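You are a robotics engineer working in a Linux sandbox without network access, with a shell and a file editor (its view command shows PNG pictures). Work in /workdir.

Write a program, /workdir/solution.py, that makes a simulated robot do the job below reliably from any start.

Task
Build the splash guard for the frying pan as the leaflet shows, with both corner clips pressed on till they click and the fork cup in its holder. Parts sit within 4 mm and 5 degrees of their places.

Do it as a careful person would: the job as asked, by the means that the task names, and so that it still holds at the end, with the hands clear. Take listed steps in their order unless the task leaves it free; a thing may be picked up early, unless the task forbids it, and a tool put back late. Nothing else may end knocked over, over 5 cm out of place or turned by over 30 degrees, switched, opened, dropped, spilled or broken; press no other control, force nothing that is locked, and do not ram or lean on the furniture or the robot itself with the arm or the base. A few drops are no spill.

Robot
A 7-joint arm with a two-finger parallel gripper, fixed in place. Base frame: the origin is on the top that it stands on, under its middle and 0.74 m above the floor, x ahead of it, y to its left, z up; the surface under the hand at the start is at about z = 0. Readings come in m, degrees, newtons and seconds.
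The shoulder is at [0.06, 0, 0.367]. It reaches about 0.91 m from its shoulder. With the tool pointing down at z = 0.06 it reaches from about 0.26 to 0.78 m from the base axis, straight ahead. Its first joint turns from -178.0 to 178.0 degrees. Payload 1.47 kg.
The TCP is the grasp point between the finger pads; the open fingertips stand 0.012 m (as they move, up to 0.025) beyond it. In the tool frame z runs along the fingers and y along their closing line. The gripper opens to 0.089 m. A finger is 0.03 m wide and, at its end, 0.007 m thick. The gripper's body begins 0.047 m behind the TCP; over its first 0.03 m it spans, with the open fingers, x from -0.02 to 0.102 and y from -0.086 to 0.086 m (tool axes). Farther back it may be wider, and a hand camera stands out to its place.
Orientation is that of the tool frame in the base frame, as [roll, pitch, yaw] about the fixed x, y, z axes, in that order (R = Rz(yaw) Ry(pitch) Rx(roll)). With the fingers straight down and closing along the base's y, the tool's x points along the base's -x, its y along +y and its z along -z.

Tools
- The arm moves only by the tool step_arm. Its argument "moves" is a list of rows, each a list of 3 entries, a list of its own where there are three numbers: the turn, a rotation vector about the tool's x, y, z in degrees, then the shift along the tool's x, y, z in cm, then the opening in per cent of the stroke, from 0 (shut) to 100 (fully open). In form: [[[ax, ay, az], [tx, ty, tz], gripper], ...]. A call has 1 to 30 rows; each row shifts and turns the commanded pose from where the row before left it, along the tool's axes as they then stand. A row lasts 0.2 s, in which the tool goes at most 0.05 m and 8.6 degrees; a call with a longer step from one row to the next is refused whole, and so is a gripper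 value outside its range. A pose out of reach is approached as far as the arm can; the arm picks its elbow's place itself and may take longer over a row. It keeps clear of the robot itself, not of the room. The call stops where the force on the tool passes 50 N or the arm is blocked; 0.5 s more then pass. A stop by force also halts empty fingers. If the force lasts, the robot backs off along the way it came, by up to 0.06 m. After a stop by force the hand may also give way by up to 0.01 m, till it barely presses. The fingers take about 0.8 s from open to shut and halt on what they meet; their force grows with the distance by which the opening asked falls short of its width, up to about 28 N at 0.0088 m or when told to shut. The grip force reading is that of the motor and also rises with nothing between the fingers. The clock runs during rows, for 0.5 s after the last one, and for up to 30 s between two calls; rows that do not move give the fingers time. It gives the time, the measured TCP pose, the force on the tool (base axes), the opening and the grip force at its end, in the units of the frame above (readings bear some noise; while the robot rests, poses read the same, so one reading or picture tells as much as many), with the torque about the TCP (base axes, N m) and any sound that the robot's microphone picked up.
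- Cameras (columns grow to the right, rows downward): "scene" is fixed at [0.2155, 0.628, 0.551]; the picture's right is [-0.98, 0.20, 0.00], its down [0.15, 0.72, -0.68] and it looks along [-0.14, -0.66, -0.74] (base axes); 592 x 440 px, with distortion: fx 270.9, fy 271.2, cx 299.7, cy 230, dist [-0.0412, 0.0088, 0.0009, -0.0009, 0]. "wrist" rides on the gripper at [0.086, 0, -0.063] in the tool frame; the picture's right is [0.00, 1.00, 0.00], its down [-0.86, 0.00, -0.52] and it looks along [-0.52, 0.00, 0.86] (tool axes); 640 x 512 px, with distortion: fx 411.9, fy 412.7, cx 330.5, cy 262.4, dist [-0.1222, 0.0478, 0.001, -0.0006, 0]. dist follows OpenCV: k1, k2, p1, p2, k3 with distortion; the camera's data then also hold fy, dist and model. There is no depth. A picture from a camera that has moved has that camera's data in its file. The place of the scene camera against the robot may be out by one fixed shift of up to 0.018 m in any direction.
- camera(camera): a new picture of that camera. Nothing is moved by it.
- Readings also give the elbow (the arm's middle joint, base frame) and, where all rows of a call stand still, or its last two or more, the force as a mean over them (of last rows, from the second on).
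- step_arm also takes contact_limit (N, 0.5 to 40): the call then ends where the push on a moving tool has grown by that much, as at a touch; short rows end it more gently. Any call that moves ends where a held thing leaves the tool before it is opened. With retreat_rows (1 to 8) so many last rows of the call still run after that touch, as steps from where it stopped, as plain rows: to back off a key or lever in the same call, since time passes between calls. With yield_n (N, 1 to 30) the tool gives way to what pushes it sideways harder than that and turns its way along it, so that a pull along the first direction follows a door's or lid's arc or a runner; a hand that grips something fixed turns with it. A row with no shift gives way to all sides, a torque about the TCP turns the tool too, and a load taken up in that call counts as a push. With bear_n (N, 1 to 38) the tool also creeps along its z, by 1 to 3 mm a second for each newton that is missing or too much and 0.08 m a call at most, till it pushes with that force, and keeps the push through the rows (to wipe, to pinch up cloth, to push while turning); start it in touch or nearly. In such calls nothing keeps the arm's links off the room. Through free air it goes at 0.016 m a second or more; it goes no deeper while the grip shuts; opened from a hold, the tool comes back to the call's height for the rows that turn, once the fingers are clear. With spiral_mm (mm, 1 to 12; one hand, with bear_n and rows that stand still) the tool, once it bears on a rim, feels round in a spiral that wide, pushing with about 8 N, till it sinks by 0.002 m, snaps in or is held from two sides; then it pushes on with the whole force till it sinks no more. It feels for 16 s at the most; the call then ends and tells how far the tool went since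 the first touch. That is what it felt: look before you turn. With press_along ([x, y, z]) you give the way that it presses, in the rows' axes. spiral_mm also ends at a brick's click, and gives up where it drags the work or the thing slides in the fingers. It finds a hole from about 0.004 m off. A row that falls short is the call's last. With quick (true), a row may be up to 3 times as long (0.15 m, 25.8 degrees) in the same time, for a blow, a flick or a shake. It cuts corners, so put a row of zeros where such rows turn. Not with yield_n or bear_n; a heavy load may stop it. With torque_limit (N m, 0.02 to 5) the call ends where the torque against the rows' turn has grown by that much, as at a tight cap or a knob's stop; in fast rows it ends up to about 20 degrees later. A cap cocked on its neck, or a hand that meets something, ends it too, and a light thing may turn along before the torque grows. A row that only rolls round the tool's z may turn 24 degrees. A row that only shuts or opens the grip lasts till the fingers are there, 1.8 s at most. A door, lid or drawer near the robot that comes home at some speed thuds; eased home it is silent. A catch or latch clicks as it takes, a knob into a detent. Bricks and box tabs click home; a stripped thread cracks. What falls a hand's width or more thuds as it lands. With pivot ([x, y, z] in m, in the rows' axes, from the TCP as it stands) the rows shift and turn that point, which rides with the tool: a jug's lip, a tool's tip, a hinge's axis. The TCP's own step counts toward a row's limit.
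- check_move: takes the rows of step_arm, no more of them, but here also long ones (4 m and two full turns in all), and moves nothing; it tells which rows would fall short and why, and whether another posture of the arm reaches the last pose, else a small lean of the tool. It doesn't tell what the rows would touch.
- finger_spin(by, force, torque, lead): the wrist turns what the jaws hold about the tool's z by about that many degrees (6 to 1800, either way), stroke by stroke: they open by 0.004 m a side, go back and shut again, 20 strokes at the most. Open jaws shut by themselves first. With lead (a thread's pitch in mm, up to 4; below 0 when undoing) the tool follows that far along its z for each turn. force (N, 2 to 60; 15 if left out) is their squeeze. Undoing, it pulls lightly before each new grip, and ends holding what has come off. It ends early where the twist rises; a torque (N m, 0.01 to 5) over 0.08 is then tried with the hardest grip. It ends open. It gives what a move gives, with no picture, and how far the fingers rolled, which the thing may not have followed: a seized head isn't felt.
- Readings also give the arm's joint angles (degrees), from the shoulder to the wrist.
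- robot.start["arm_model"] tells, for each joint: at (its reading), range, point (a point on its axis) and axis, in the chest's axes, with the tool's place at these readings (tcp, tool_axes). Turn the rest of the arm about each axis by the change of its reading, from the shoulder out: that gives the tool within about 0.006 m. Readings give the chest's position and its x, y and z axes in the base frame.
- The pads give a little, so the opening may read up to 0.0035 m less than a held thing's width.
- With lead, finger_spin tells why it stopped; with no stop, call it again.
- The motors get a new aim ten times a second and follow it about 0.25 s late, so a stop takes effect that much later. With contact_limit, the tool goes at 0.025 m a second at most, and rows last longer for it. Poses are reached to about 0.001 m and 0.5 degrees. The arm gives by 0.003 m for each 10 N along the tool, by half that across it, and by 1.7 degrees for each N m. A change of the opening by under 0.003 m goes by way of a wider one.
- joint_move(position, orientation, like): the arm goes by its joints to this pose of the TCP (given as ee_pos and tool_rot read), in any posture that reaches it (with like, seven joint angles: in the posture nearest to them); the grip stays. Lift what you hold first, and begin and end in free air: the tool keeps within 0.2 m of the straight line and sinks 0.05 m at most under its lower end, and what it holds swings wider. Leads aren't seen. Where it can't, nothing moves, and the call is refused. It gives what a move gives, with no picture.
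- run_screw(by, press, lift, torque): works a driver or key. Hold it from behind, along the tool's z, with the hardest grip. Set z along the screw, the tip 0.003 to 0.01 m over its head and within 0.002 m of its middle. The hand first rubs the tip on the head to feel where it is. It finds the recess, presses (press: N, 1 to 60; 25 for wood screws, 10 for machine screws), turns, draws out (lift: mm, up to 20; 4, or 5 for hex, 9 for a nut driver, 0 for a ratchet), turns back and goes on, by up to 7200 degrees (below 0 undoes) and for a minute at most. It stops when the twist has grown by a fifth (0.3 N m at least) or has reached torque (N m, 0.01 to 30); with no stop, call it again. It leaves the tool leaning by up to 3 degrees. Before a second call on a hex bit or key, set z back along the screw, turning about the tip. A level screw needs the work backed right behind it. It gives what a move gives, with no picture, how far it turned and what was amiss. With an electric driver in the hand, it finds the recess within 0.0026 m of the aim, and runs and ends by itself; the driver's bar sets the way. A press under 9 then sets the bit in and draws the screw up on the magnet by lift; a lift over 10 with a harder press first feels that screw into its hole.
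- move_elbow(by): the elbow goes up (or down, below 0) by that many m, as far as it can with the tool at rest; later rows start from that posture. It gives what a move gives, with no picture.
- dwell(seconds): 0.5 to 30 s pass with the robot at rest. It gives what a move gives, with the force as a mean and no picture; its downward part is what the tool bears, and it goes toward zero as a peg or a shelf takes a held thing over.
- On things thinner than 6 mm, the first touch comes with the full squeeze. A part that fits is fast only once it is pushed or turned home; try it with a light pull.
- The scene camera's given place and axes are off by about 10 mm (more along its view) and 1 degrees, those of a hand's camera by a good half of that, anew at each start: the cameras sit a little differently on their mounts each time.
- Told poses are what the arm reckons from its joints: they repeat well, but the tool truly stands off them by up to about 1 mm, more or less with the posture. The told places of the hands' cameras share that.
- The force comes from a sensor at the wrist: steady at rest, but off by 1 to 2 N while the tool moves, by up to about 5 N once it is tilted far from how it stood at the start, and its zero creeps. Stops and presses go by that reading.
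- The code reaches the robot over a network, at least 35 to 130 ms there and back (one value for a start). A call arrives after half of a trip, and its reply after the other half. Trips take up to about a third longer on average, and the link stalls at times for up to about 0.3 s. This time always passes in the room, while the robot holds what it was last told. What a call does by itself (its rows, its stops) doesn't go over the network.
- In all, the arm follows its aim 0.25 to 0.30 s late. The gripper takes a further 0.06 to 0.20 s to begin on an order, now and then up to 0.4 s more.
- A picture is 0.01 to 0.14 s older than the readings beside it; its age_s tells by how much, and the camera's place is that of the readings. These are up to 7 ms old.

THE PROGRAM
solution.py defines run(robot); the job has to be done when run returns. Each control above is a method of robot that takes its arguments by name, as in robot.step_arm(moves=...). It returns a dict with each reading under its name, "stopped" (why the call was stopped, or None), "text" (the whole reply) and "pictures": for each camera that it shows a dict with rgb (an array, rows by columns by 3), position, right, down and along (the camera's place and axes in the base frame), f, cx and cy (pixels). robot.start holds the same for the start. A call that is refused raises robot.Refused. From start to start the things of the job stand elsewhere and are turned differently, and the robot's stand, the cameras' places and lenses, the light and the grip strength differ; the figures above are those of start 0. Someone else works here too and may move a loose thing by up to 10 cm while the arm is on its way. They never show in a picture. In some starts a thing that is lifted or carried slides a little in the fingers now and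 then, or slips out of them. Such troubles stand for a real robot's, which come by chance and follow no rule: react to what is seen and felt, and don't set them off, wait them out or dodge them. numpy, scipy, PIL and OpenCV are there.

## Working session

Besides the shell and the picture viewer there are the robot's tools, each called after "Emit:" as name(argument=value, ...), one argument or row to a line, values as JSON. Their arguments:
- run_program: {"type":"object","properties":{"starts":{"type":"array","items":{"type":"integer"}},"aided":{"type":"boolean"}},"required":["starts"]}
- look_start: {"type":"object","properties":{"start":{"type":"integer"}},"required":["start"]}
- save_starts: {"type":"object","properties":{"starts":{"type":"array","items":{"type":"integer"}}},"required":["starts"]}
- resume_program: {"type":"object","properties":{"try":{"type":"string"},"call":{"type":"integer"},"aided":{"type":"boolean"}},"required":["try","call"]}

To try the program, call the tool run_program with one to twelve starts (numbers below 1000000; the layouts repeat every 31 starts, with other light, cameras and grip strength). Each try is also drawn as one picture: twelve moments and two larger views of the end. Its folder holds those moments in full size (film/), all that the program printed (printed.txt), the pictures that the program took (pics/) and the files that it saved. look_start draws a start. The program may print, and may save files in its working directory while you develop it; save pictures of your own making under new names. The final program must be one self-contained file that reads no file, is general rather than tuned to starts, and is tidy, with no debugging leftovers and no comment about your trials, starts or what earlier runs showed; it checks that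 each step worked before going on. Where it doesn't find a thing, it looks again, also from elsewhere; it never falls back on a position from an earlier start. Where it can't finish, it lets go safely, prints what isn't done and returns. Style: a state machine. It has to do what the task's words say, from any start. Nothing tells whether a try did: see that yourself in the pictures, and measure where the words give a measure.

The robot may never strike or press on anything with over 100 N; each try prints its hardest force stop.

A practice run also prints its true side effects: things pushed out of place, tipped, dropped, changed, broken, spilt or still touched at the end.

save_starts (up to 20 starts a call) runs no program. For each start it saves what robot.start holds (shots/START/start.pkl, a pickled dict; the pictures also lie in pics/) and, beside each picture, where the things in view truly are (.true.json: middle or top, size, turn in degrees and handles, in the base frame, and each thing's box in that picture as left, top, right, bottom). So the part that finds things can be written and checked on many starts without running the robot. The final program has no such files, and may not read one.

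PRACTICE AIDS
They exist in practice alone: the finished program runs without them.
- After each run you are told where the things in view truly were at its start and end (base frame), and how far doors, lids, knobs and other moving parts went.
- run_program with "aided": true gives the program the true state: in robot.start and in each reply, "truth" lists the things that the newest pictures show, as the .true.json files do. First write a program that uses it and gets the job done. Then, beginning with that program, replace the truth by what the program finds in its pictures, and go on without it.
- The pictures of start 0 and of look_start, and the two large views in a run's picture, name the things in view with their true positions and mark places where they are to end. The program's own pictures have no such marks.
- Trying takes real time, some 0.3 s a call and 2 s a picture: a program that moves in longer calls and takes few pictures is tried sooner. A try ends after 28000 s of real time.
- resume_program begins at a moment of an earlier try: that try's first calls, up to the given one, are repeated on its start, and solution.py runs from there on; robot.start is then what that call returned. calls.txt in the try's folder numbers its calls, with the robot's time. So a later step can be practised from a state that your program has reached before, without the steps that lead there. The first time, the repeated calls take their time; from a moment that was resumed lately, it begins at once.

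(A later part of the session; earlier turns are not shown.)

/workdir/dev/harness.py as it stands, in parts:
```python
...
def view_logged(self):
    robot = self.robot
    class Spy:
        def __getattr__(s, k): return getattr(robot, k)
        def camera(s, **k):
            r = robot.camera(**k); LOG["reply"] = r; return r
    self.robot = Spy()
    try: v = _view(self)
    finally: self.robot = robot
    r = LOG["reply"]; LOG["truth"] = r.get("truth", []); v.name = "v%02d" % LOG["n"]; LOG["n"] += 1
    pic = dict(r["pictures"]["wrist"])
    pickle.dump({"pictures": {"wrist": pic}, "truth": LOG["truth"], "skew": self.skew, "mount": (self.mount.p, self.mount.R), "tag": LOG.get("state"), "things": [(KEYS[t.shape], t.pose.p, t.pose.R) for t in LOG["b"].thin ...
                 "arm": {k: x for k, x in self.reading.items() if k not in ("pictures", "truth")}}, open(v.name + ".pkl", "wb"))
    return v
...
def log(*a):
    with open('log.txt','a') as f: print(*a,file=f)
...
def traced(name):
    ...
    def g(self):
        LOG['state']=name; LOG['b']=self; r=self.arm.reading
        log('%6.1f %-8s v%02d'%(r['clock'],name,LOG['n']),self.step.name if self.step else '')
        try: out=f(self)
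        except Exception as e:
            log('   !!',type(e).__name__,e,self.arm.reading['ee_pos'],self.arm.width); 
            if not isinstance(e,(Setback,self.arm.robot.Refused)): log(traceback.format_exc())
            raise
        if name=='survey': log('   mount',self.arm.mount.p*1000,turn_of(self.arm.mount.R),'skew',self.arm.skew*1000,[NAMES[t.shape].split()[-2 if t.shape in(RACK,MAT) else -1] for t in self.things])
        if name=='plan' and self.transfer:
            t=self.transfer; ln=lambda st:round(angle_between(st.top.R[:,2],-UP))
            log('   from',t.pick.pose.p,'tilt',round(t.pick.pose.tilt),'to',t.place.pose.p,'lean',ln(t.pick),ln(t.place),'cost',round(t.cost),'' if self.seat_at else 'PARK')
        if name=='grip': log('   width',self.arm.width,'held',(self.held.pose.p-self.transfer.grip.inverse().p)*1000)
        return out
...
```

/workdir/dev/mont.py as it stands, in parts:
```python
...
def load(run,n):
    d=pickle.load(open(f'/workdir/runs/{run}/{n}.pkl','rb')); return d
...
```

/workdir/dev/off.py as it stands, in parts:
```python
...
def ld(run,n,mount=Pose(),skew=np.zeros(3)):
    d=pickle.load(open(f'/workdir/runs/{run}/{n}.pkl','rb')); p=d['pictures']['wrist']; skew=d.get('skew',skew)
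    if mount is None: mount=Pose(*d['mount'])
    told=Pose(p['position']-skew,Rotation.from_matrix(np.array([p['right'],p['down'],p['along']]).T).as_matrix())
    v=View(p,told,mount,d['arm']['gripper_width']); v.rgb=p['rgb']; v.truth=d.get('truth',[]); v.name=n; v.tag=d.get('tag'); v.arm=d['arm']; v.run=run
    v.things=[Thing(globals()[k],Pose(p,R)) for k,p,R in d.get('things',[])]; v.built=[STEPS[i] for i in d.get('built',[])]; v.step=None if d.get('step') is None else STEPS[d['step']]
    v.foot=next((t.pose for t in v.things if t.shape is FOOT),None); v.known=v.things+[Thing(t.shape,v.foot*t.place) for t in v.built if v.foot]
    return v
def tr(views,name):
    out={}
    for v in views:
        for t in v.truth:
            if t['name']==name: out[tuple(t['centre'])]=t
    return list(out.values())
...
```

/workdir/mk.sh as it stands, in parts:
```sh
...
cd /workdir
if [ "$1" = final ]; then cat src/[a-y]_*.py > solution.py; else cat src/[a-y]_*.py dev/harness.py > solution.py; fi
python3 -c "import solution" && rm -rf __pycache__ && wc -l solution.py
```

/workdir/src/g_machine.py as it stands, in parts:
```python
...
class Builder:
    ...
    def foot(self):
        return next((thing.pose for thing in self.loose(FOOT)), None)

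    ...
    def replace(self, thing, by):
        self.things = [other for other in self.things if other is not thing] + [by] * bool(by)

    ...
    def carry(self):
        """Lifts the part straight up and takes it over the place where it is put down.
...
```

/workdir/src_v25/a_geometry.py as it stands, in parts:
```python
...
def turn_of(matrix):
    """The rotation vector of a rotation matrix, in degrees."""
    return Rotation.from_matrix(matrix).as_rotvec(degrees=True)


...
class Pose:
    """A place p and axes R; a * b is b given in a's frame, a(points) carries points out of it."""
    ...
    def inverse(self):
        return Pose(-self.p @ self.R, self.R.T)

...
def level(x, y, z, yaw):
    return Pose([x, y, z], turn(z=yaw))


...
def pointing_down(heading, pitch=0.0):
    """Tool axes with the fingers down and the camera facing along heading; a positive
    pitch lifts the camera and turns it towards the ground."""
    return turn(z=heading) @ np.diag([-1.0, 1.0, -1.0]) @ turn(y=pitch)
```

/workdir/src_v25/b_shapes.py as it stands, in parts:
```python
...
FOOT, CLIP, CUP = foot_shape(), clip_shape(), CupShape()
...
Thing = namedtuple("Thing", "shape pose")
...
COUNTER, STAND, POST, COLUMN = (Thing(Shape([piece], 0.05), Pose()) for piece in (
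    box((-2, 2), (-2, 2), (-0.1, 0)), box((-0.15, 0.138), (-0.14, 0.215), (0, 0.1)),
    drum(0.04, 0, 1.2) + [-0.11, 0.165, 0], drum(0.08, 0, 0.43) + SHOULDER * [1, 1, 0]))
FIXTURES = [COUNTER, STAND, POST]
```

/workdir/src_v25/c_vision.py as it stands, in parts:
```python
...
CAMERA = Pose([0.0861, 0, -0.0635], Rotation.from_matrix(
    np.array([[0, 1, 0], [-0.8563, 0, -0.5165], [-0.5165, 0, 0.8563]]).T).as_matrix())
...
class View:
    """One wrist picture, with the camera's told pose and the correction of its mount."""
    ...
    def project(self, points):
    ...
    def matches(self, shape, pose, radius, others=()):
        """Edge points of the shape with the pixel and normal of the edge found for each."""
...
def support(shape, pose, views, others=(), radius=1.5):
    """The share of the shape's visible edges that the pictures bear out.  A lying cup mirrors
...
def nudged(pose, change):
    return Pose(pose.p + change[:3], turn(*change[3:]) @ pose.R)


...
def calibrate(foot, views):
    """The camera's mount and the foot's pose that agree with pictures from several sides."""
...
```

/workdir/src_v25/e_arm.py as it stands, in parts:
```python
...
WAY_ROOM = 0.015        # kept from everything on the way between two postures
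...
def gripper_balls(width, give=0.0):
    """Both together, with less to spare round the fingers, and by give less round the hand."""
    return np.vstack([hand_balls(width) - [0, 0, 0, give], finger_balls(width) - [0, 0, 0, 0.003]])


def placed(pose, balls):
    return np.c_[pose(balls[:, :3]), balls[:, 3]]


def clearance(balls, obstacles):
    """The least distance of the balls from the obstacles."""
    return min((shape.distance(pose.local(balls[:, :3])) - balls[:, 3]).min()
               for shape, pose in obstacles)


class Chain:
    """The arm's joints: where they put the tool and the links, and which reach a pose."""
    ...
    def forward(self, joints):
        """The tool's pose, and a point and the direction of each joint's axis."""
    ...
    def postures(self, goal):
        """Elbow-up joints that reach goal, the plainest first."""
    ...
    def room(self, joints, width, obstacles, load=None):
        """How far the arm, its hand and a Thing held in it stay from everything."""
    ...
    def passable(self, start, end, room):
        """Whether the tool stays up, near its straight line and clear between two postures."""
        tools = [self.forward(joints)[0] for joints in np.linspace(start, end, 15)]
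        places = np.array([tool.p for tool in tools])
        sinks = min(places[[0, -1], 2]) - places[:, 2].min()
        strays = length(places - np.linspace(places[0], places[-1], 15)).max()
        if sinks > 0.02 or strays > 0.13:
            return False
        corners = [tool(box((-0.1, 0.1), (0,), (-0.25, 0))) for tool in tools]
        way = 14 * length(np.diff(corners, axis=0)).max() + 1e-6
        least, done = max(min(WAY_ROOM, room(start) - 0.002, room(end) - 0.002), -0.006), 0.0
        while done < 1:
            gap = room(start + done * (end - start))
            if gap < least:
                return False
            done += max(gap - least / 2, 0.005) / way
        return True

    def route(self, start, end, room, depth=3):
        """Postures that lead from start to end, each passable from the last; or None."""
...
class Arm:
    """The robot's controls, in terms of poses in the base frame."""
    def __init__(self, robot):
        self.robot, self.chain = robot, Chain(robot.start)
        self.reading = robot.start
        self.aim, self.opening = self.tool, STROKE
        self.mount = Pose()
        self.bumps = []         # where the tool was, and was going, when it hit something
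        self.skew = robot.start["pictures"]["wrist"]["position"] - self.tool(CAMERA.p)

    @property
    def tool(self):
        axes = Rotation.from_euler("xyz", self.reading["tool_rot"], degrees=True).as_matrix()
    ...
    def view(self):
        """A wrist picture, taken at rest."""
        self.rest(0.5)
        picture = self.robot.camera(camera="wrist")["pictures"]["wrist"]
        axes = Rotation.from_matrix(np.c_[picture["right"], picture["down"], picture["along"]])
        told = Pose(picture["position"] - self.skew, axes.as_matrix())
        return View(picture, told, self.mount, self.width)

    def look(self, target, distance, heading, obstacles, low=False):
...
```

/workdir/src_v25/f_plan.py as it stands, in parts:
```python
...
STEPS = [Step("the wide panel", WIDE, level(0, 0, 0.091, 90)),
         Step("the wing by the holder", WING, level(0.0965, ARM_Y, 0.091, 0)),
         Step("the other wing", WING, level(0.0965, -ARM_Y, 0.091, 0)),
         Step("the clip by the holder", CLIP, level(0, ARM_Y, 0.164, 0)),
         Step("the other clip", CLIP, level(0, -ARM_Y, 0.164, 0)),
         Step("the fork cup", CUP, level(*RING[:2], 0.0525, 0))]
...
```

```bash
cd /workdir && cat src/c_vision.py
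```

```text
# -------------------------------------------------------------------------------- vision

CAMERA = Pose([0.0861, 0, -0.0635], Rotation.from_matrix(
    np.array([[0, 1, 0], [-0.8563, 0, -0.5165], [-0.5165, 0, 0.8563]]).T).as_matrix())
AREA = np.array([[-0.12, -0.42], [0.66, 0.93]])     # the part of the counter that is searched
CELL = 0.003
RED = 0.55              # the log of red over green from which a pixel may be a clip's


def tip_reach(width):
    """How far the fingertips stand beyond the TCP at this opening."""
    return 0.0247 - 0.0127 * (max(width - 0.012, 0) / 0.0767) ** 2.3


class View:
    """One wrist picture, with the camera's told pose and the correction of its mount."""

    def __init__(self, picture, told, mount, width):
        self.told, self.eye = told, told * mount
        self.focal = np.array([picture["f"], picture["fy"]])
        self.centre = np.array([picture["cx"], picture["cy"]])
        self.dist = np.array(picture["dist"], float)
        self.colour = np.log(cv2.GaussianBlur(picture["rgb"].astype(np.float32), (0, 0), 0.7) + 15)
        self.grey = self.colour.mean(2)
        self.red = self.colour[..., 0] - self.colour[..., 1]
        self.slopes = np.dstack([cv2.Sobel(layer, -1, *order) / 8
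                                 for layer in (self.grey, 0.5 * self.red)
                                 for order in ((1, 0), (0, 1))])
        self.faint = max(0.012, 2.5 * float(np.median(np.abs(self.slopes[..., :2]))))
        self.open = self._clear_of_fingers(width)
        self.maps = {}

    @property
    def tool(self):
        return self.told * CAMERA.inverse()

    def _clear_of_fingers(self, width):
        mask = np.zeros(self.grey.shape, np.uint8)
        mask[4:-4, 4:-4] = 1
        y, tip = width / 2, tip_reach(width)
        for side in (-1, 1):
            for piece in (box((-0.016, 0.018), (y - 0.001, y + 0.013), (-0.03, tip + 0.001)),
                          box((-0.016, 0.020), (y - 0.005, y + 0.030), (-0.045, tip - 0.037))):
                pixels = self.project(self.tool(piece * [1, side, 1]))
                cv2.fillConvexPoly(mask, cv2.convexHull(pixels.astype(np.int32)), 0)
        return mask

    def project(self, points):
        q = self.eye.local(points)
        xy = q[..., :2] / np.maximum(q[..., 2:], 1e-3)
        x, y = xy[..., 0], xy[..., 1]
        r2 = np.minimum(x * x + y * y, 3.0)
        k1, k2, p1, p2, k3 = self.dist
        gain = 1 + r2 * (k1 + r2 * (k2 + r2 * k3))
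        bent = np.stack([x * gain + 2 * p1 * x * y + p2 * (r2 + 2 * x * x),
                         y * gain + p1 * (r2 + 2 * y * y) + 2 * p2 * x * y], -1)
        return np.clip(bent * self.focal + self.centre, -2000, 2000)

    def shows(self, point):
        return self.sample(self.open, self.project(point[None]))[0, 0] > 0

    def point_at(self, pixel, z):
        """Where the ray through a pixel meets the plane at height z."""
        xy = cv2.undistortPoints(((pixel - self.centre) / self.focal)[None], np.eye(3), self.dist)
        ray = self.eye.R @ [*xy.ravel(), 1]
        return self.eye.p + ray * (z - self.eye.p[2]) / min(ray[2], -1e-3)

    @staticmethod
    def sample(layer, pixels):
        pixels = pixels.astype(np.float32).reshape(-1, pixels.shape[-2], 2)
        return cv2.remap(layer, pixels, None, cv2.INTER_LINEAR)

    def from_above(self, layer, z, cell):
        """A layer of the picture laid on the plane at height z, and where that is seen."""
        x, y = (np.arange(low + CELL / 2, high, CELL) for low, high in AREA.T)
        pixels = self.project(np.stack(np.meshgrid(x, y, [z], indexing="ij"), -1)[:, :, 0])
        scale = round(CELL / cell)
        pixels = cv2.resize(pixels.astype(np.float32), None, fx=scale, fy=scale)
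        return self.sample(layer, pixels), self.sample(self.open, pixels)

    def edge_map(self, z):
        """Edges on the plane at height z as complex numbers of twice their direction."""
        if z not in self.maps:
            grey, seen = self.from_above(self.grey, z, CELL / 3)
            slope = (cv2.Sobel(grey, -1, 0, 1) + 1j * cv2.Sobel(grey, -1, 1, 0)) / 8
            field = -slope ** 2 / (np.abs(slope) ** 2 + (2 * self.faint) ** 2) * seen
            layers = cv2.GaussianBlur(np.dstack([field.real, field.imag, seen]), (0, 0), 2.5)
            self.maps[z] = layers[1::3, 1::3].astype(np.float32)
        return self.maps[z]

    def outline(self, shape, pose, others=()):
        """The shape's edge points that this picture shows: in its frame, as pixels, normals."""
        eye = pose.local(self.eye.p)
        points, directions = shape.edges(eye)
        pixels = self.project(pose(points))
        along = self.project(pose(points + 1e-3 * directions)) - pixels
        scale = self.focal[0] * 1e-3 / length(points - eye)
        keep = (self.sample(self.open, pixels)[0] > 0) & (length(along) > 0.3 * scale)
        keep[keep] = ~shape.hides(points[keep], eye)
        for other, place in others:
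            keep[keep] = ~other.hides(place.local(pose(points[keep])), place.local(self.eye.p))
        normals = along[keep, ::-1] * [-1, 1] / length(along[keep])[:, None]
        return points[keep], pixels[keep], normals

    def nearest_edges(self, pixels, normals, radius):
        """For each pixel: how far along its normal a like-turned edge lies, and if any does."""
        steps = np.arange(-radius - 0.5, radius + 0.6, 0.5)
        n, t = normals[:, None], normals[:, None, ::-1] * [-1, 1]
        slopes = sum(self.sample(self.slopes, pixels[:, None] + steps[:, None] * n + k * t)
                     for k in (-1.5, 0, 1.5)).reshape(len(pixels), len(steps), 2, 2) / 3
        across, along = (np.abs((slopes * d[:, :, None]).sum(-1)).max(-1) for d in (n, t))
        before, here, after = across[:, :-2], across[:, 1:-1], across[:, 2:]
        peak = (here >= before) & (here > after) & (here > self.faint + 1.5 * along[:, 1:-1])
        merit = peak * np.sqrt(np.minimum(here, 0.2)) * np.exp(-1.4 * (steps[1:-1] / radius) ** 2)
        best = np.arange(len(pixels)), merit.argmax(1)
        bend = np.minimum(before[best] - 2 * here[best] + after[best], -1e-9)
        shift = np.clip(0.25 * (before[best] - after[best]) / bend, -0.5, 0.5)
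        return steps[1:-1][best[1]] + shift, peak[best]

    def matches(self, shape, pose, radius, others=()):
        """Edge points of the shape with the pixel and normal of the edge found for each."""
        points, pixels, normals = self.outline(shape, pose, others)
        if len(points) < 8:
            return points[:0], pixels[:0], normals[:0], 0
        offset, found = self.nearest_edges(pixels, normals, radius)
        pixels = pixels + offset[:, None] * normals
        return points[found], pixels[found], normals[found], len(points)


def gleams(cup, view):
    """Whether the picture shows the bright stripe that runs along a steel tube at this pose."""
    line = box((CUP_RADIUS,), (0,), np.linspace(-0.03, 0.03, 7))
    turns = bearing(cup.local(view.eye.p)) + np.degrees(np.arcsin(np.linspace(-0.9, 0.9, 19)))
    shades = view.sample(view.grey, view.project(cup([line @ turn(z=z).T for z in turns])))
    across = np.median(shades, 1)
    top = across.argmax()
    ridge = across[top] - max(across[:top + 1].min(), across[top:].min())
    return view.shows(cup.p) and ridge > 0.1 + 2 * np.abs(shades.T - across).mean()


def support(shape, pose, views, others=(), radius=1.5):
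    """The share of the shape's visible edges that the pictures bear out.  A lying cup mirrors
    the counter and has a faint outline, so its gleam counts as well."""
    found, shown = np.sum([(len(match[0]), match[3]) for match in
                           (view.matches(shape, pose, radius, others) for view in views)], axis=0)
    share = found / max(shown, 25)
    if shape is CUP and lies(pose):
        share += 0.15 if any(gleams(pose, view) for view in views) else -0.15
    return share


def overlap(clip, view):
    """How well the silhouette of a clip at this pose covers the red patch that is there."""
    silhouette = np.zeros_like(view.open)
    for piece in CLIP.pieces:
        corners = np.int32(16 * view.project(clip(piece)))
        cv2.fillConvexPoly(silhouette, cv2.convexHull(corners), 1, shift=4)
    x, y, width, height = cv2.boundingRect(silhouette)
    near = np.s_[max(y - height // 3, 0):y + 4 * height // 3,
                 max(x - width // 3, 0):x + 4 * width // 3]
    red, silhouette = view.red[near] > RED, silhouette[near] > 0
    return (red & silhouette).sum() / max((red | silhouette).sum(), 1)


def merit(shape, pose, views, others=(), radius=1.5):
    """What rival fits are ranked by: their support, and for a clip its silhouette too."""
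    bonus = 3 * np.mean([overlap(pose, view) for view in views]) if shape is CLIP else 0
    return support(shape, pose, views, others, radius) + bonus


def robust_step(misses, count, scale, offset, spread):
    """One Gauss-Newton step on pixel misses, with the prior offset ~ N(0, spread)."""
    miss = misses(np.zeros(count))
    slope = np.stack([misses(0.01 * unit * spread) - miss for unit in np.eye(count)], 1) / 0.01
    step = np.zeros(count)
    for _ in range(5):
        weight = 0.15 / (1 + ((miss + slope @ step) / scale) ** 2)
        step = -np.linalg.solve(slope.T @ (slope * weight[:, None]) + np.eye(count),
                                slope.T @ (weight * miss) + offset / spread)
    return step * spread


def nudged(pose, change):
    return Pose(pose.p + change[:3], turn(*change[3:]) @ pose.R)


FLAT = np.array([0.02, 0.02, 1e-6, 1e-3, 1e-3, 10])     # how far a fit may move: m, degrees
FREE = np.array([0.02, 0.02, 0.005, 8, 8, 10])
STANDING = np.array([0.01, 0.003, 0.001, 2, 0.3, 1])


def fit(shape, guess, views, spread, others=(), radii=(8, 5, 3, 2), axes=np.eye(3)):
    """The pose near guess at which the shape lies on the pictures' edges.  spread tells how
    far it may shift along and turn about each of the axes."""
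    both = np.kron(np.eye(2), axes)
    offset = np.zeros(6)
    for radius in radii:
        found = [view.matches(shape, nudged(guess, both @ offset), radius, others)[:3]
                 for view in views]

        def misses(step):
            pose = nudged(guess, both @ (offset + step))
            return np.concatenate([((view.project(pose(points)) - pixels) * normals).sum(1)
                                   for view, (points, pixels, normals) in zip(views, found)])

        offset = offset + robust_step(misses, 6, radius / 3, offset, np.asarray(spread))
    return nudged(guess, both @ offset)


def best_fit(shape, guesses, views, spread, others=(), allowed=None, **options):
    """The best of the fits that begin at the guesses, with its support."""
    poses = [fit(shape, guess, views, spread, others, **options) for guess in guesses]
    best = max(filter(allowed, poses), key=lambda pose: merit(shape, pose, views, others),
               default=None)
    return best, support(shape, best, views, others) if best else 0.0


def calibrate(foot, views):
    """The camera's mount and the foot's pose that agree with pictures from several sides."""
    spread = np.array([0.02, 0.02, 1e-4, 1e-3, 1e-3, 5] + [0.005] * 3 + [0.6] * 3)
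    offset = np.zeros(12)

    def apply(change):
        mount = nudged(Pose(), change[6:])
        for view in views:
            view.eye = view.told * mount
        return nudged(foot, change[:6]), mount

    for radius in (16, 14, 12, 10, 8, 6, 4, 3, 2, 2):
        pose = apply(offset)[0]
        found = [view.matches(FOOT, pose, radius)[:3] for view in views]

        def misses(step):
            pose = apply(offset + step)[0]
            return np.concatenate([((view.project(pose(points)) - pixels) * normals).sum(1)
                                   for view, (points, pixels, normals) in zip(views, found)])

        offset += robust_step(misses, 12, radius / 3, offset, spread)
    for view in views:
        view.maps.clear()
    return apply(offset)


def level_edges(shape, heights, where=lambda points: True):
    """The shape's level edges at these heights, as a template for sweep."""
    flat = (np.abs(shape.directions[:, 2]) < 0.1) & where(shape.points)
    chosen = [flat & (np.abs(shape.points[:, 2] - z) < 0.001) for z in heights]
    return [(z, shape.points[pick], shape.directions[pick]) for z, pick in zip(heights, chosen)]


def sweep(template, views, yaws, count, within=None):
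    """The likeliest (x, y, yaw) of a template of level edges anywhere on the counter."""
    middle = np.vstack([points for _, points, _ in template]).mean(0) * [1, 1, 0]
    half = int(max(length((points - middle)[:, :2]).max() for _, points, _ in template) / CELL) + 2
    maps = [sum(view.edge_map(z) for view in views) for z, _, _ in template]
    maps = [layers[..., :2] / (layers[..., 2:] + 0.5) for layers in maps]
    best, best_yaw = (np.zeros(maps[0].shape[:2], np.float32) for _ in range(2))
    for yaw in yaws:
        R, score = turn(z=yaw), 0
        for (_, points, directions), field in zip(template, maps):
            i, j = (np.round((points - middle) @ R.T / CELL).astype(int) + half).T[:2]
            twice = 2 * np.radians(bearing((directions @ R.T).T))
            for part, values in enumerate((np.cos(twice), np.sin(twice))):
                kernel = np.zeros((2 * half + 1,) * 2, np.float32)
                np.add.at(kernel, (i, j), values)
                score = score + cv2.filter2D(field[..., part], -1, kernel,
                                             borderType=cv2.BORDER_CONSTANT)
        best_yaw[score > best] = yaw
        best = np.maximum(best, score)
    peaks = np.argwhere((best == cv2.dilate(best, np.ones((5, 5)))) & (best > 0))
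    places = []
    for i, j in peaks[np.argsort(-best[tuple(peaks.T)])]:
        place = level(*(AREA[0] + CELL * np.array([i + 0.5, j + 0.5])), 0, best_yaw[i, j])
        if within is None or within(place.p):
            places.append(place * Pose(-middle))
        if len(places) == count:
            break
    return places
```

```bash
cd /workdir && for d in runs/02[469]_*; do echo -n "$(basename $d | sed 's/_start/:/') $(grep -c snap $d/log.txt)/$(grep -c ' press ' $d/log.txt) $(grep -o 'skew \[[^]]*\]' $d/log.txt | head -1 | cut -c6-); "; done; echo; grep -h -A3 "seat .*clip" runs/029_start28[0-3]/log.txt | grep -v "^--" | cut -c1-170 | head -40; grep -n -i "clip" runs/029_start287/printed.txt | head; ls runs/029_start287 | head -5
```

```text
024:236 2/0 [ 0.089 -0.6   -0.15 ]; 024:237 2/0 [-0.1 -0.8  0.3]; 024:238 2/0 [0.899 0.799 0.1  ]; 024:239 2/0 [ 1.  -1.1  0.1]; 024:240 2/0 [-0.511 -0.9   -0.15 ]; 024:241 2/0 [-0.789  1.14   0.25 ]; 024:242 2/0 [-0.2 -0.7 -0.1]; 024:243 2/0 [ 0.8   0.35 -0.1 ]; 024:244 2/0 [0.1 0.7 0.1]; 024:245 2/0 [ 0.8  -0.75 -0.1 ]; 024:246 0/0 [-1.     0.811 -0.1  ]; 024:247 2/0 [ 0.5   -1.311  0.3  ]; 026:248 2/0 [0.2 0.9 0. ]; 026:249 2/0 [ 0.   0.9 -0.2]; 026:250 2/0 [1.   0.75 0.1 ]; 026:251 2/0 [0.  1.1 0. ]; 026:252 2/0 [-0.311 -0.55  -0.05 ]; 026:253 2/0 [-0.2 -1.4 -0.2]; 026:254 2/0 [-1.3 -0.7 -0.1]; 026:255 2/0 [ 0.289 -1.489  0.35 ]; 026:256 2/0 [ 1.2  -0.25  0.1 ]; 026:257 2/0 [ 0.1   0.85 -0.3 ]; 026:258 2/0 [-1.1 -0.3 -0.1]; 026:259 2/0 [-0.189  1.4    0.05 ]; 029:278 2/0 [-0.9  -0.95 -0.1 ]; 029:279 2/0 [-0.    1.25 -0.2 ]; 029:280 2/0 [ 0.2  1.  -0.1]; 029:281 2/0 [-0.911 -0.6    0.05 ]; 029:282 2/0 [-0.7   1.15  0.  ]; 029:283 2/0 [ 1.111 -0.55  -0.15 ]; 029:284 2/0 [-1.   0.1 -0.1]; 029:285 2/0 [ 1.211 -0.2   -0.05 ];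 029:286 2/0 [-1.1 -0.6 -0.3]; 029:287 0/5 [-2.9  1.5 -1.3]; 029:288 0/0 [ 0.7 -0.7 -0.2]; 029:289 0/0 [ 0.     1.061 -0.2  ]; 
 216.3 seat     v28 the clip by the holder
   foot [ 0.819 -0.261] -0.07 true-est[-0.7 0.3 0.0] tilt 0/0 | held [ 0.3  0.6 -0.9] [-0.   0.1  0. ] true-est[0.6 -0.6 -1.2] tilt 0/0
   lower gap 0.9 xy [0.373 0.571] F [0.3, -0.7, 1.0] snap stopped in row 5: the force on the tool chang
 225.4 check    v29 the clip by the holder
 252.4 seat     v32 the other clip
   foot [ 0.11  -0.117] 0.26 true-est[-0.7 -0.0 0.0] tilt 0/0 | held [ 0.8  0.7 -0.9] [-0. -0.  0.] true-est[1.1 0.5 -1.5] tilt 0/0
   lower gap 1.5 xy [0.007 0.003] F [0.0, -0.6, 0.8] snap stopped in row 5: the force on the tool chang
 261.2 check    v33 the other clip
 217.8 seat     v28 the clip by the holder
   foot [ 1.545 -1.735] 0.06 true-est[-0.5 0.4 0.0] tilt 0/0 | held [ 0.2 -0.2 -0.1] [ 0.   0.1 -0. ] true-est[0.7 -0.2 -1.1] tilt 0/0
   lower gap 0.8 xy [0.89  1.042] F [-0.7, -1.1, 1.5] snap stopped in row 5: the force on the tool chang
 226.5 check    v29 the clip by the holder
 253.8 seat     v32 the other clip
   foot [-0.473  1.465] 0.01 true-est[-0.1 -1.1 0.0] tilt 0/0 | held [-0.3 -0.   0.2] [ 0.  0. -0.] true-est[-0.1 0.0 -0.7] tilt 0/0
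   lower gap 0.7 xy [ 0.219 -0.232] F [-0.8, -1.0, 1.4] snap stopped in row 5: the force on the tool chang
 262.7 check    v33 the other clip
 222.2 seat     v28 the clip by the holder
   foot [-0.339 -0.313] -0.16 true-est[-0.7 0.2 0.0] tilt 0/0 | held [-1.1  0.3  1.2] [-0.  0.  0.] true-est[1.3 0.2 0.6] tilt 0/0
   lower gap -0.7 xy [-0.275  0.458] F [-0.7, -1.3, 1.0] snap stopped in row 5: the force on the tool chang
 231.2 check    v29 the clip by the holder
 256.1 seat     v32 the other clip
   foot [ 0.371 -0.273] -0.03 true-est[-1.1 0.6 0.0] tilt 0/0 | held [-0.1  0.4 -0.4] [-0.  0.  0.] true-est[-0.4 1.1 -0.8] tilt 0/0
   lower gap 0.5 xy [ 0.256 -0.204] F [-0.2, -0.4, 1.0] snap stopped in row 5: the force on the tool chang
 265.2 check    v33 the other clip
 221.6 seat     v28 the clip by the holder
   foot [-0.579  0.312] -0.28 true-est[-2.0 -0.4 -0.0] tilt 0/0 | held [ 1.3  0.4 -1.3] [ 0. -0. -0.] true-est[-0.1 -0.5 -2.5] tilt 0/0
   lower gap 1.9 xy [-0.047  0.588] F [-1.1, -1.5, 1.6] snap stopped in row 5: the force on the tool chang
 231.2 check    v29 the clip by the holder
 257.1 seat     v32 the other clip
   foot [-0.654 -0.836] -0.17 true-est[-1.4 0.7 -0.0] tilt 0/0 | held [ 3.4 -0.  -3.5] [-0.  -8.2  0. ] true-est[-0.1 -0.8 -6.1] tilt 9/5
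   lower gap 6.2 xy [ 1.    -0.552] F [-0.6, -0.3, 2.2] snap stopped in row 4: the force on the tool chang
 266.1 check    v33 the other clip
1:carry: the other clip has slipped out of the fingers
calls.txt
film
film.png
log.txt
pics
```

```bash
cd /workdir && cat > dev/tmp.py <<'E'
exec(open('/workdir/dev/off.py').read())
for run in ('029_start287','029_start280','029_start285'):
    S=[]
    for f in sorted(glob.glob(f'/workdir/runs/{run}/v*.pkl')):
        d=pickle.load(open(f,'rb')); a=d['arm']; p=d['pictures']['wrist']
        tool=Pose(a['ee_pos'],Rotation.from_euler('xyz',a['tool_rot'],degrees=True).as_matrix())
        told=Pose(p['position'],Rotation.from_matrix(np.array([p['right'],p['down'],p['along']]).T).as_matrix())
        S.append(np.r_[(np.array(p['position'])-tool(CAMERA.p))*1000, ((told*CAMERA.inverse()).p-tool.p)*1000, turn_of((told*CAMERA.inverse()).R@tool.R.T)])
    S=np.array(S); print(run,d['skew']*1000,'\n',S[:8],'\n median',np.median(S,0),'std',S.std(0))
E
python3 dev/tmp.py
```

```text
029_start287 [-2.9  1.5 -1.3] 
 [[ 2.66  1.66 -1.03  2.65  1.8  -1.01  0.09  0.01 -0.02]
 [ 0.69 -1.46 -0.99  0.73 -1.33 -0.88  0.09 -0.04  0.01]
 [ 2.39  0.09 -0.99  2.37  0.19 -0.91  0.08  0.02  0.  ]
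 [-2.75  2.88 -0.81 -2.74  2.95 -0.83  0.05 -0.01  0.  ]
 [-3.06  1.57 -0.93 -3.02  1.64 -0.88  0.06 -0.04 -0.01]
 [-0.29  4.4  -1.06 -0.36  4.42 -1.08  0.02 -0.01 -0.06]
 [ 0.06  4.14 -0.89 -0.04  4.16 -0.91  0.02  0.03 -0.05]
 [ 2.6   1.23 -0.76  2.54  1.35 -0.7   0.1   0.04  0.01]] 
 median [ 0.2   1.5  -1.2   0.16  1.6  -1.25  0.07 -0.   -0.02] std [1.48 1.9  0.28 1.47 1.87 0.28 0.04 0.03 0.03]
029_start280 [ 0.2  1.  -0.1] 
 [[ 0.46  0.98 -0.03  0.36  1.19  0.07  0.06  0.07 -0.1 ]
 [ 0.27  0.75 -0.11  0.32  0.93  0.04  0.12 -0.   -0.04]
 [ 0.56  1.06  0.14  0.45  1.3   0.35  0.17  0.09 -0.  ]
 [ 0.08  1.34  0.26  0.07  1.37  0.23  0.05 -0.01 -0.04]
 [ 0.26  1.14 -0.09  0.3   1.17 -0.05  0.06 -0.03 -0.04]
 [ 0.34  0.83 -0.2   0.18  0.86 -0.23  0.03  0.03 -0.09]
 [ 0.29  1.23 -0.39  0.25  1.28 -0.43  0.03  0.03 -0.  ]
 [ 0.2   0.89  0.04  0.05  0.98  0.19  0.06  0.11 -0.  ]] 
 median [ 0.27  0.96 -0.09  0.16  1.05 -0.05  0.07  0.05 -0.04] std [0.18 0.18 0.14 0.16 0.15 0.17 0.04 0.04 0.03]
029_start285 [ 1.21 -0.2  -0.05] 
 [[ 1.01 -0.13 -0.24  0.92 -0.11 -0.16 -0.01  0.06 -0.02]
 [ 1.27 -0.51 -0.01  1.36 -0.43  0.05  0.05 -0.03 -0.03]
 [ 1.21 -0.48 -0.01  1.28 -0.34 -0.01  0.04 -0.02 -0.08]
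 [ 1.12 -0.42  0.67  1.15 -0.45  0.72  0.03 -0.06 -0.07]
 [ 0.96 -0.26  0.11  1.05 -0.34  0.2   0.01 -0.06 -0.07]
 [ 0.97 -0.07 -0.19  0.99 -0.07 -0.18 -0.   -0.06 -0.05]
 [ 1.13  0.2  -0.06  1.14  0.13  0.01 -0.05 -0.02 -0.01]
 [ 0.94 -0.46 -0.29  0.92 -0.34 -0.27  0.    0.01 -0.09]] 
 median [ 1.12 -0.36 -0.01  1.16 -0.32  0.    0.01 -0.03 -0.05] std [0.19 0.21 0.19 0.18 0.18 0.19 0.04 0.04 0.03]
```

Emit:
save_starts(
  starts=[287],
)

```text
shots/287: start.pkl, pics/000_scene.true.json, pics/000_wrist.true.json
```

```bash
cd /workdir && cat > dev/t20.py <<'E'
exec(open('/workdir/dev/off.py').read())
R=[]
for run in sorted(glob.glob('/workdir/runs/029_*')):
    run=os.path.basename(run); out=[]
    for mode in (0,1,2):
        vs=[ld(run,'v%02d'%i) for i in range(9)]
        after=ld(run,'v08',None); foot=after.foot; vs=[v for v in vs if v.tag=='survey']
        tools=[Pose(v.arm['ee_pos'],Rotation.from_euler('xyz',v.arm['tool_rot'],degrees=True).as_matrix()) for v in vs]
        cam=tools[0].inverse()*vs[0].told
        if mode==1:
            for v,t in zip(vs,tools): v.told=t*cam
        if mode==2:
            for v,t in zip(vs,tools): v.told=Pose(t(cam.p),v.told.R)
        pose,mount=calibrate(foot*Pose([.003,.002,0]),vs)
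        res=np.concatenate([((v.project(pose(p))-px)*n).sum(1) for v in vs for p,px,n,_ in [v.matches(FOOT,pose,2)]])
        T=tr(vs,'splash guard foot')[0]
        out.append('%.3f rms %.3f err %s'%(support(FOOT,pose,vs),res.std(),((np.array(T['centre'])-pose([.0925,.0277,.033]))*1000)[:2].round(1)))
    print(run,' | '.join(out))
E
python3 dev/t20.py
cat > dev/tmp.py <<'E'
exec(open('/workdir/dev/off.py').read())
v=ld('029_start287','v61',None); ch=Chain(pickle.load(open('/workdir/shots/287/start.pkl','rb')))
j=np.array(v.arm['joint angles']); print(j,ch.low,ch.high,v.arm['ee_pos'],v.arm['tool_rot'])
K=v.known+[Thing(CLIP,v.foot*STEPS[4].place)]
for w in (.05,.089):
    tool,points,axes=ch.forward(j); b=placed(tool,gripper_balls(w))
    print(w,ch.room(j,w,K),[round(clearance(b,[t]),3) for t in FIXTURES+K+[COLUMN]])
E
python3 dev/tmp.py
```

```text
029_start278 0.783 rms 0.868 err [-0.1  0.6] | 0.785 rms 0.872 err [-0.3 -0.5] | 0.784 rms 0.872 err [0.  0.3]
029_start279 0.782 rms 0.932 err [-0.7 -0.5] | 0.777 rms 0.926 err [-0.6 -0.6] | 0.783 rms 0.929 err [-0.9 -0.4]
029_start280 0.832 rms 0.827 err [ 0.1 -0.3] | 0.825 rms 0.846 err [-0.   0.3] | 0.828 rms 0.829 err [ 0.2 -0.3]
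029_start281 0.814 rms 0.865 err [ 0.1 -0.6] | 0.814 rms 0.863 err [ 0.5 -0.2] | 0.819 rms 0.859 err [ 0.4 -0.8]
029_start282 0.813 rms 0.848 err [-0.5 -0.1] | 0.810 rms 0.867 err [-0.6  0. ] | 0.810 rms 0.850 err [-0.5 -0.1]
029_start283 0.822 rms 0.870 err [-1.6 -0.7] | 0.823 rms 0.864 err [-1.2 -0.5] | 0.820 rms 0.865 err [-1.5 -0.4]
029_start284 0.818 rms 0.811 err [-0.1  0.9] | 0.816 rms 0.809 err [-0.5  0.1] | 0.820 rms 0.800 err [0.1 0.9]
029_start285 0.842 rms 0.828 err [-0.3  0.1] | 0.844 rms 0.835 err [-0.2  0.1] | 0.846 rms 0.821 err [-0.4  0. ]
029_start286 0.814 rms 0.853 err [-1.2 -0.4] | 0.804 rms 0.875 err [-0.7  0. ] | 0.811 rms 0.864 err [-0.8 -0.7]
029_start287 0.779 rms 0.901 err [-2.9 -0.6] | 0.776 rms 0.912 err [-0.1 -0.1] | 0.777 rms 0.906 err [-0.1 -0.6]
029_start288 0.832 rms 0.818 err [-0.3  0.5] | 0.831 rms 0.828 err [-0.5  0.4] | 0.831 rms 0.814 err [-0.4  0.4]
029_start289 0.826 rms 0.871 err [-1.1 -1.4] | 0.823 rms 0.868 err [-0.6 -1.2] | 0.826 rms 0.870 err [-1.1 -1.3]
[ 70.2 -88.  -49.1 170.9 -44.7  82.3 -21.6] [-171. -112. -171.   28. -171.  -91. -171.] [171. 114. 171. 179. 171. 174. 171.] [0.2421, 0.1075, 0.2602] [-180.0, -12.6, 84.7]
0.05 -0.0550184424966339 [np.float64(0.24), np.float64(0.159), np.float64(0.243), np.float64(0.236), np.float64(0.206), np.float64(0.438), np.float64(0.419), np.float64(0.174), np.float64(0.079), np.float64(0.247), np.float64(0.075), np.float64(0.231), np.float64(0.066), np.float64(0.054)]
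0.089 -0.0550184424966339 [np.float64(0.25), np.float64(0.16), np.float64(0.226), np.float64(0.236), np.float64(0.215), np.float64(0.438), np.float64(0.419), np.float64(0.184), np.float64(0.096), np.float64(0.247), np.float64(0.086), np.float64(0.231), np.float64(0.081), np.float64(0.053)]
```

```bash
cd /workdir && cp -r src src_v29 && grep -n "CAMERA\|mount\|skew\|\.told" src/*.py | cut -c1-170; for d in runs/0{1[4-9],2[0-46],29}_*; do n=$(grep -c "!!.*\(panel\|wing\).*slipped" $d/log.txt 2>/dev/null); m=$(grep -B4 "!!.*left the tool" $d/log.txt 2>/dev/null| grep -c "carry.*\(panel\|wing\)"); if [ "$n$m" != "00" ] && [ -n "$n" ]; then echo "$(basename $d) $n $m $(tail -1 $d/printed.txt | cut -c1-50) | $(grep "!!.*\(panel\|wing\).*slipped" $d/log.txt | grep -o "\[.*\]" | awk -F, '{printf "%s", $3}')"; fi; done; ls -d runs/0{1[4-9],2[0-46],29}_* | wc -l
```

```text
src/c_vision.py:5:CAMERA = Pose([0.0861, 0, -0.0635], Rotation.from_matrix(
src/c_vision.py:18:    """One wrist picture, with the camera's told pose and the correction of its mount."""
src/c_vision.py:20:    def __init__(self, picture, told, mount, width):
src/c_vision.py:21:        self.told, self.eye = told, told * mount
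src/c_vision.py:37:        return self.told * CAMERA.inverse()
src/c_vision.py:221:    """The camera's mount and the foot's pose that agree with pictures from several sides."""
src/c_vision.py:226:        mount = nudged(Pose(), change[6:])
src/c_vision.py:228:            view.eye = view.told * mount
src/c_vision.py:229:        return nudged(foot, change[:6]), mount
src/e_arm.py:172:        self.mount = Pose()
src/e_arm.py:174:        self.skew = robot.start["pictures"]["wrist"]["position"] - self.tool(CAMERA.p)
src/e_arm.py:263:        told = Pose(picture["position"] - self.skew, axes.as_matrix())
src/e_arm.py:264:        return View(picture, told, self.mount, self.width)
src/e_arm.py:271:        goals = (Pose(target - R @ CAMERA([0, 0, distance]), R) for R in axes)
src/g_machine.py:185:        self.arm.mount, views = Pose(), []
src/g_machine.py:196:        pose, mount = calibrate(level(*foot.pose.p[:2], 0, foot.pose.yaw), views)
src/g_machine.py:199:        self.arm.mount, self.things = mount, [Thing(FOOT, pose)]
014_start18 1 0 The splash guard is built. |  0.2626]
014_start26 1 0 Not done: the wing by the holder, the other wing,  |  0.3356]
015_start22 2 0 The splash guard is built. |  0.2699] 0.2504]
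016_start44 1 0 Not done: the fork cup |  0.3507]
018_start47 1 0 The splash guard is built. |  0.2643]
019_start204 1 0 The splash guard is built. |  0.223]
020_start213 1 0 Not done: the other clip, the fork cup |  0.3502]
023_start226 1 0 The splash guard is built. |  0.3399]
023_start228 1 0 The splash guard is built. |  0.2881]
023_start234 1 0 The splash guard is built. |  0.2575]
024_start240 1 0 The splash guard is built. |  0.3507]
026_start250 4 0 The splash guard is built. |  0.249] 0.2717] 0.3439] 0.2785]
026_start253 1 0 The splash guard is built. |  0.3514]
029_start286 1 0 The splash guard is built. |  0.2489]
029_start288 3 0 Not done: the other wing, the clip by the holder,  |  0.2492] 0.3505] 0.3497]
029_start289 0 1 Not done: the wide panel, the wing by the holder,  | 
115
```

```bash
cd /workdir && cat dev/ed.py; cat > dev/tmp.py <<'E'
exec(open('/workdir/dev/ed.py').read())
def rep(p,a,b):
    p='/workdir/'+p; s=open(p).read(); assert s.count(a)==1,(p,a,s.count(a)); open(p,'w').write(s.replace(a,b))
rep('src/c_vision.py','''CAMERA = Pose([0.0861, 0, -0.0635], Rotation.from_matrix(
    np.array([[0, 1, 0], [-0.8563, 0, -0.5165], [-0.5165, 0, 0.8563]]).T).as_matrix())
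''','')
rep('src/c_vision.py','''    """One wrist picture, with the camera's told pose and the correction of its mount."""

    def __init__(self, picture, told, mount, width):
        self.told, self.eye = told, told * mount
''','''    """One wrist picture, with the tool's pose and the camera's mount on the tool."""

    def __init__(self, picture, tool, mount, width):
        self.tool, self.eye = tool, tool * mount
''')
rep('src/c_vision.py','''    @property
    def tool(self):
        return self.told * CAMERA.inverse()

''','')
rep('src/c_vision.py','''def calibrate(foot, views):
    """The camera's mount and the foot's pose that agree with pictures from several sides."""''','''def calibrate(foot, mount, views):
    """The foot's pose and the camera's mount, refined to agree with pictures from all round."""''')
rep('src/c_vision.py','''        mount = nudged(Pose(), change[6:])
        for view in views:
            view.eye = view.told * mount
        return nudged(foot, change[:6]), mount
''','''        refined = nudged(mount, change[6:])
        for view in views:
            view.eye = view.tool * refined
        return nudged(foot, change[:6]), refined
''')
rep('src/e_arm.py','''        self.mount = Pose()
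        self.bumps = []         # where the tool was, and was going, when it hit something
        self.skew = robot.start["pictures"]["wrist"]["position"] - self.tool(CAMERA.p)
''','''        self.bumps = []         # where the tool was, and was going, when it hit something
        camera = robot.start["pictures"]["wrist"]
        axes = Rotation.from_matrix(np.c_[camera["right"], camera["down"], camera["along"]])
        self.mount = self.tool.inverse() * Pose(camera["position"], axes.as_matrix())
''')
rep('src/e_arm.py','''        axes = Rotation.from_matrix(np.c_[picture["right"], picture["down"], picture["along"]])
        told = Pose(picture["position"] - self.skew, axes.as_matrix())
        return View(picture, told, self.mount, self.width)
''','''        return View(picture, self.tool, self.mount, self.width)
''')
rep('src/e_arm.py','R @ CAMERA([0, 0, distance])','R @ self.mount([0, 0, distance])')
rep('src/g_machine.py','self.arm.mount, views = Pose(), []','views = []')
rep('src/g_machine.py','calibrate(level(*foot.pose.p[:2], 0, foot.pose.yaw), views)','calibrate(level(*foot.pose.p[:2], 0, foot.pose.yaw), self.arm.mount, views)')
rep('src/e_arm.py','''        """Whether the tool stays up, near its straight line and clear between two postures."""''','''        """Whether the tool stays up, near its straight line and clear between two postures.
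        From a start that is not clear, the room must not shrink till there is enough."""''')
rep('src/e_arm.py','''        least, done = max(min(WAY_ROOM, room(start) - 0.002, room(end) - 0.002), -0.006), 0.0
        while done < 1:
            gap = room(start + done * (end - start))
            if gap < least:
                return False
            done += max(gap - least / 2, 0.005) / way
        return True
''','''        most, done = room(start), 0.0
        least = max(min(WAY_ROOM, most - 0.002, room(end) - 0.002), -0.006)
        while done < 1:
            gap = room(start + done * (end - start))
            if gap < min(least, most - 0.002):
                return False
            most, done = max(most, gap), done + max(gap - least / 2, 0.005) / way
        return True
''')
# dev tools
rep('dev/harness.py','''"skew": self.skew, "mount": (self.mount.p, self.mount.R)''','''"cam": (self.mount.p, self.mount.R)''')
rep('dev/harness.py','''log('   mount',self.arm.mount.p*1000,turn_of(self.arm.mount.R),'skew',self.arm.skew*1000,''','''log('   mount',self.arm.mount.p*1000,'told',Arm(self.arm.robot).mount.p*1000,''')
s=open('/workdir/dev/off.py').read()
a=s.index('def ld('); b=s.index("    v.things=")
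s=s[:a]+'''CAMERA = Pose([0.0861, 0, -0.0635], Rotation.from_matrix(np.array([[0, 1, 0], [-0.8563, 0, -0.5165], [-0.5165, 0, 0.8563]]).T).as_matrix())
def ld(run,n,mount=None):
    d=pickle.load(open(f'/workdir/runs/{run}/{n}.pkl','rb')); p=d['pictures']['wrist']; a=d['arm']
    if 'cam' in d: tool,cam=Pose(a['ee_pos'],Rotation.from_euler('xyz',a['tool_rot'],degrees=True).as_matrix()),Pose(*d['cam'])
    else: tool,cam=Pose(p['position']-d['skew'],Rotation.from_matrix(np.array([p['right'],p['down'],p['along']]).T).as_matrix())*CAMERA.inverse(),CAMERA*Pose(*d['mount'])
    v=View(p,tool,mount or cam,d['arm']['gripper_width']); v.cam=cam; v.rgb=p['rgb']; v.truth=d.get('truth',[]); v.name=n; v.tag=d.get('tag'); v.arm=d['arm']; v.run=run
'''+s[b:]
open('/workdir/dev/off.py','w').write(s)
E
python3 dev/tmp.py && ./mk.sh && cat > dev/tmp.py <<'E'
exec(open('/workdir/dev/off.py').read())
v=ld('029_start287','v61',None); st=pickle.load(open('/workdir/shots/287/start.pkl','rb')); ch=Chain(st)
j=np.array(v.arm['joint angles']); K=v.known+[Thing(CLIP,v.foot*STEPS[4].place)]
room=partial(ch.room,width=.05,obstacles=K)
for goal in (Pose([.304,.568,.29],pointing_down(60,0)),Pose([.304,.568,.29],pointing_down(200,0)),Pose([.4,.2,.35],pointing_down(120,10)),Pose([.4,-.1,.35],pointing_down(180,10))):
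    e=next(ch.postures(goal)); r=ch.route(j,e,room); print(e,r and len(r),r and [round(room(j+t*(r[0]-j)),3) for t in np.linspace(0,1,8)])
class R: start=st
print(Arm(R).mount.p,Arm(R).mount.R, cv2.__version__, hasattr(cv2,'createLineSegmentDetector'))
E
python3 dev/tmp.py; cat src/a_geometry.py | sed -n 1,92p
```

```text
def sub(f,a,b,n=1):
    f='/workdir/src/'+f; s=open(f).read(); assert s.count(a)>=1,(f,a)
    if n==1: assert s.count(a)==1,(f,a,s.count(a))
    open(f,'w').write(s.replace(a,b))
def between(f,a,b,new):
    f='/workdir/src/'+f; s=open(f).read(); assert s.count(a)==1,(f,a,s.count(a)); i=s.index(a); j=s.index(b,i) if b else len(s)
    open(f,'w').write(s[:i]+new+s[j:])
1764 solution.py
[  61.56   30.99    6.99   80.91   -3.87   68.32 -171.  ] 2 [np.float64(-0.055), np.float64(-0.037), np.float64(-0.011), np.float64(0.024), np.float64(0.063), np.float64(0.102), np.float64(0.122), np.float64(0.125)]
[66.75 30.81  0.   80.96 -0.   68.22 46.75] 2 [np.float64(-0.055), np.float64(-0.038), np.float64(-0.013), np.float64(0.021), np.float64(0.06), np.float64(0.098), np.float64(0.125), np.float64(0.128)]
[ 36.55 -14.63  -0.62 128.62 -10.95  67.42 100.29] 1 [np.float64(-0.055), np.float64(-0.033), np.float64(0.004), np.float64(0.051), np.float64(0.105), np.float64(0.125), np.float64(0.117), np.float64(0.113)]
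[-18.29 -31.16   0.13 144.47   3.77  57.23 -19.95] 1 [np.float64(-0.055), np.float64(-0.028), np.float64(0.022), np.float64(0.024), np.float64(0.02), np.float64(0.037), np.float64(0.052), np.float64(0.031)]
[ 0.09  0.   -0.06] [[-0.   -0.86 -0.52]
 [ 1.   -0.    0.  ]
 [-0.   -0.52  0.86]] 4.12.0 True
"""Builds the splash guard: wide panel, two wings, two corner clips, fork cup.

Things are found by fitting edge models of them to wrist-camera pictures, grasps are
chosen with a model of the arm and of what stands round it, and a state machine runs the
leaflet's steps, checking each one before the next.  Units: m, degrees, newtons.
"""
import itertools
from collections import Counter, namedtuple
from functools import lru_cache, partial

import cv2
import numpy as np
from scipy.spatial import ConvexHull
from scipy.spatial.transform import Rotation

UP = np.array([0.0, 0.0, 1.0])


# ------------------------------------------------------------------------------ geometry

def turn(x=0.0, y=0.0, z=0.0):
    """The rotation matrix of a rotation vector in degrees."""
    return cv2.Rodrigues(np.radians([float(x), float(y), float(z)]))[0]


def turn_of(matrix):
    """The rotation vector of a rotation matrix, in degrees."""
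    return Rotation.from_matrix(matrix).as_rotvec(degrees=True)


def wrap(angle, period=360.0):
    return (angle + period / 2) % period - period / 2


def length(vector):
    return np.linalg.norm(vector, axis=-1)


def bearing(vector):
    return np.degrees(np.arctan2(vector[1], vector[0]))


def angle_between(a, b):
    return np.degrees(np.arccos(np.clip(a @ b / length(a) / length(b), -1, 1)))


class Pose:
    """A place p and axes R; a * b is b given in a's frame, a(points) carries points out of it."""

    def __init__(self, p=(0, 0, 0), R=None):
        self.p = np.array(p, float)
        self.R = np.eye(3) if R is None else R

    def __mul__(self, other):
        return Pose(self.p + self.R @ other.p, self.R @ other.R)

    def __call__(self, points):
        return np.asarray(points) @ self.R.T + self.p

    def local(self, points):
        return (np.asarray(points) - self.p) @ self.R

    def inverse(self):
        return Pose(-self.p @ self.R, self.R.T)

    def shifted(self, by):
        return Pose(self.p + by, self.R)

    def at_height(self, z):
        return Pose([self.p[0], self.p[1], z], self.R)

    @property
    def yaw(self):
        return bearing(self.R[:, 0])

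    @property
    def tilt(self):
        return angle_between(self.R[:, 2], UP)


def level(x, y, z, yaw):
    return Pose([x, y, z], turn(z=yaw))


def lies(pose):
    return 45 < pose.tilt < 135


def pointing_down(heading, pitch=0.0):
    """Tool axes with the fingers down and the camera facing along heading; a positive
    pitch lifts the camera and turns it towards the ground."""
    return turn(z=heading) @ np.diag([-1.0, 1.0, -1.0]) @ turn(y=pitch)
```

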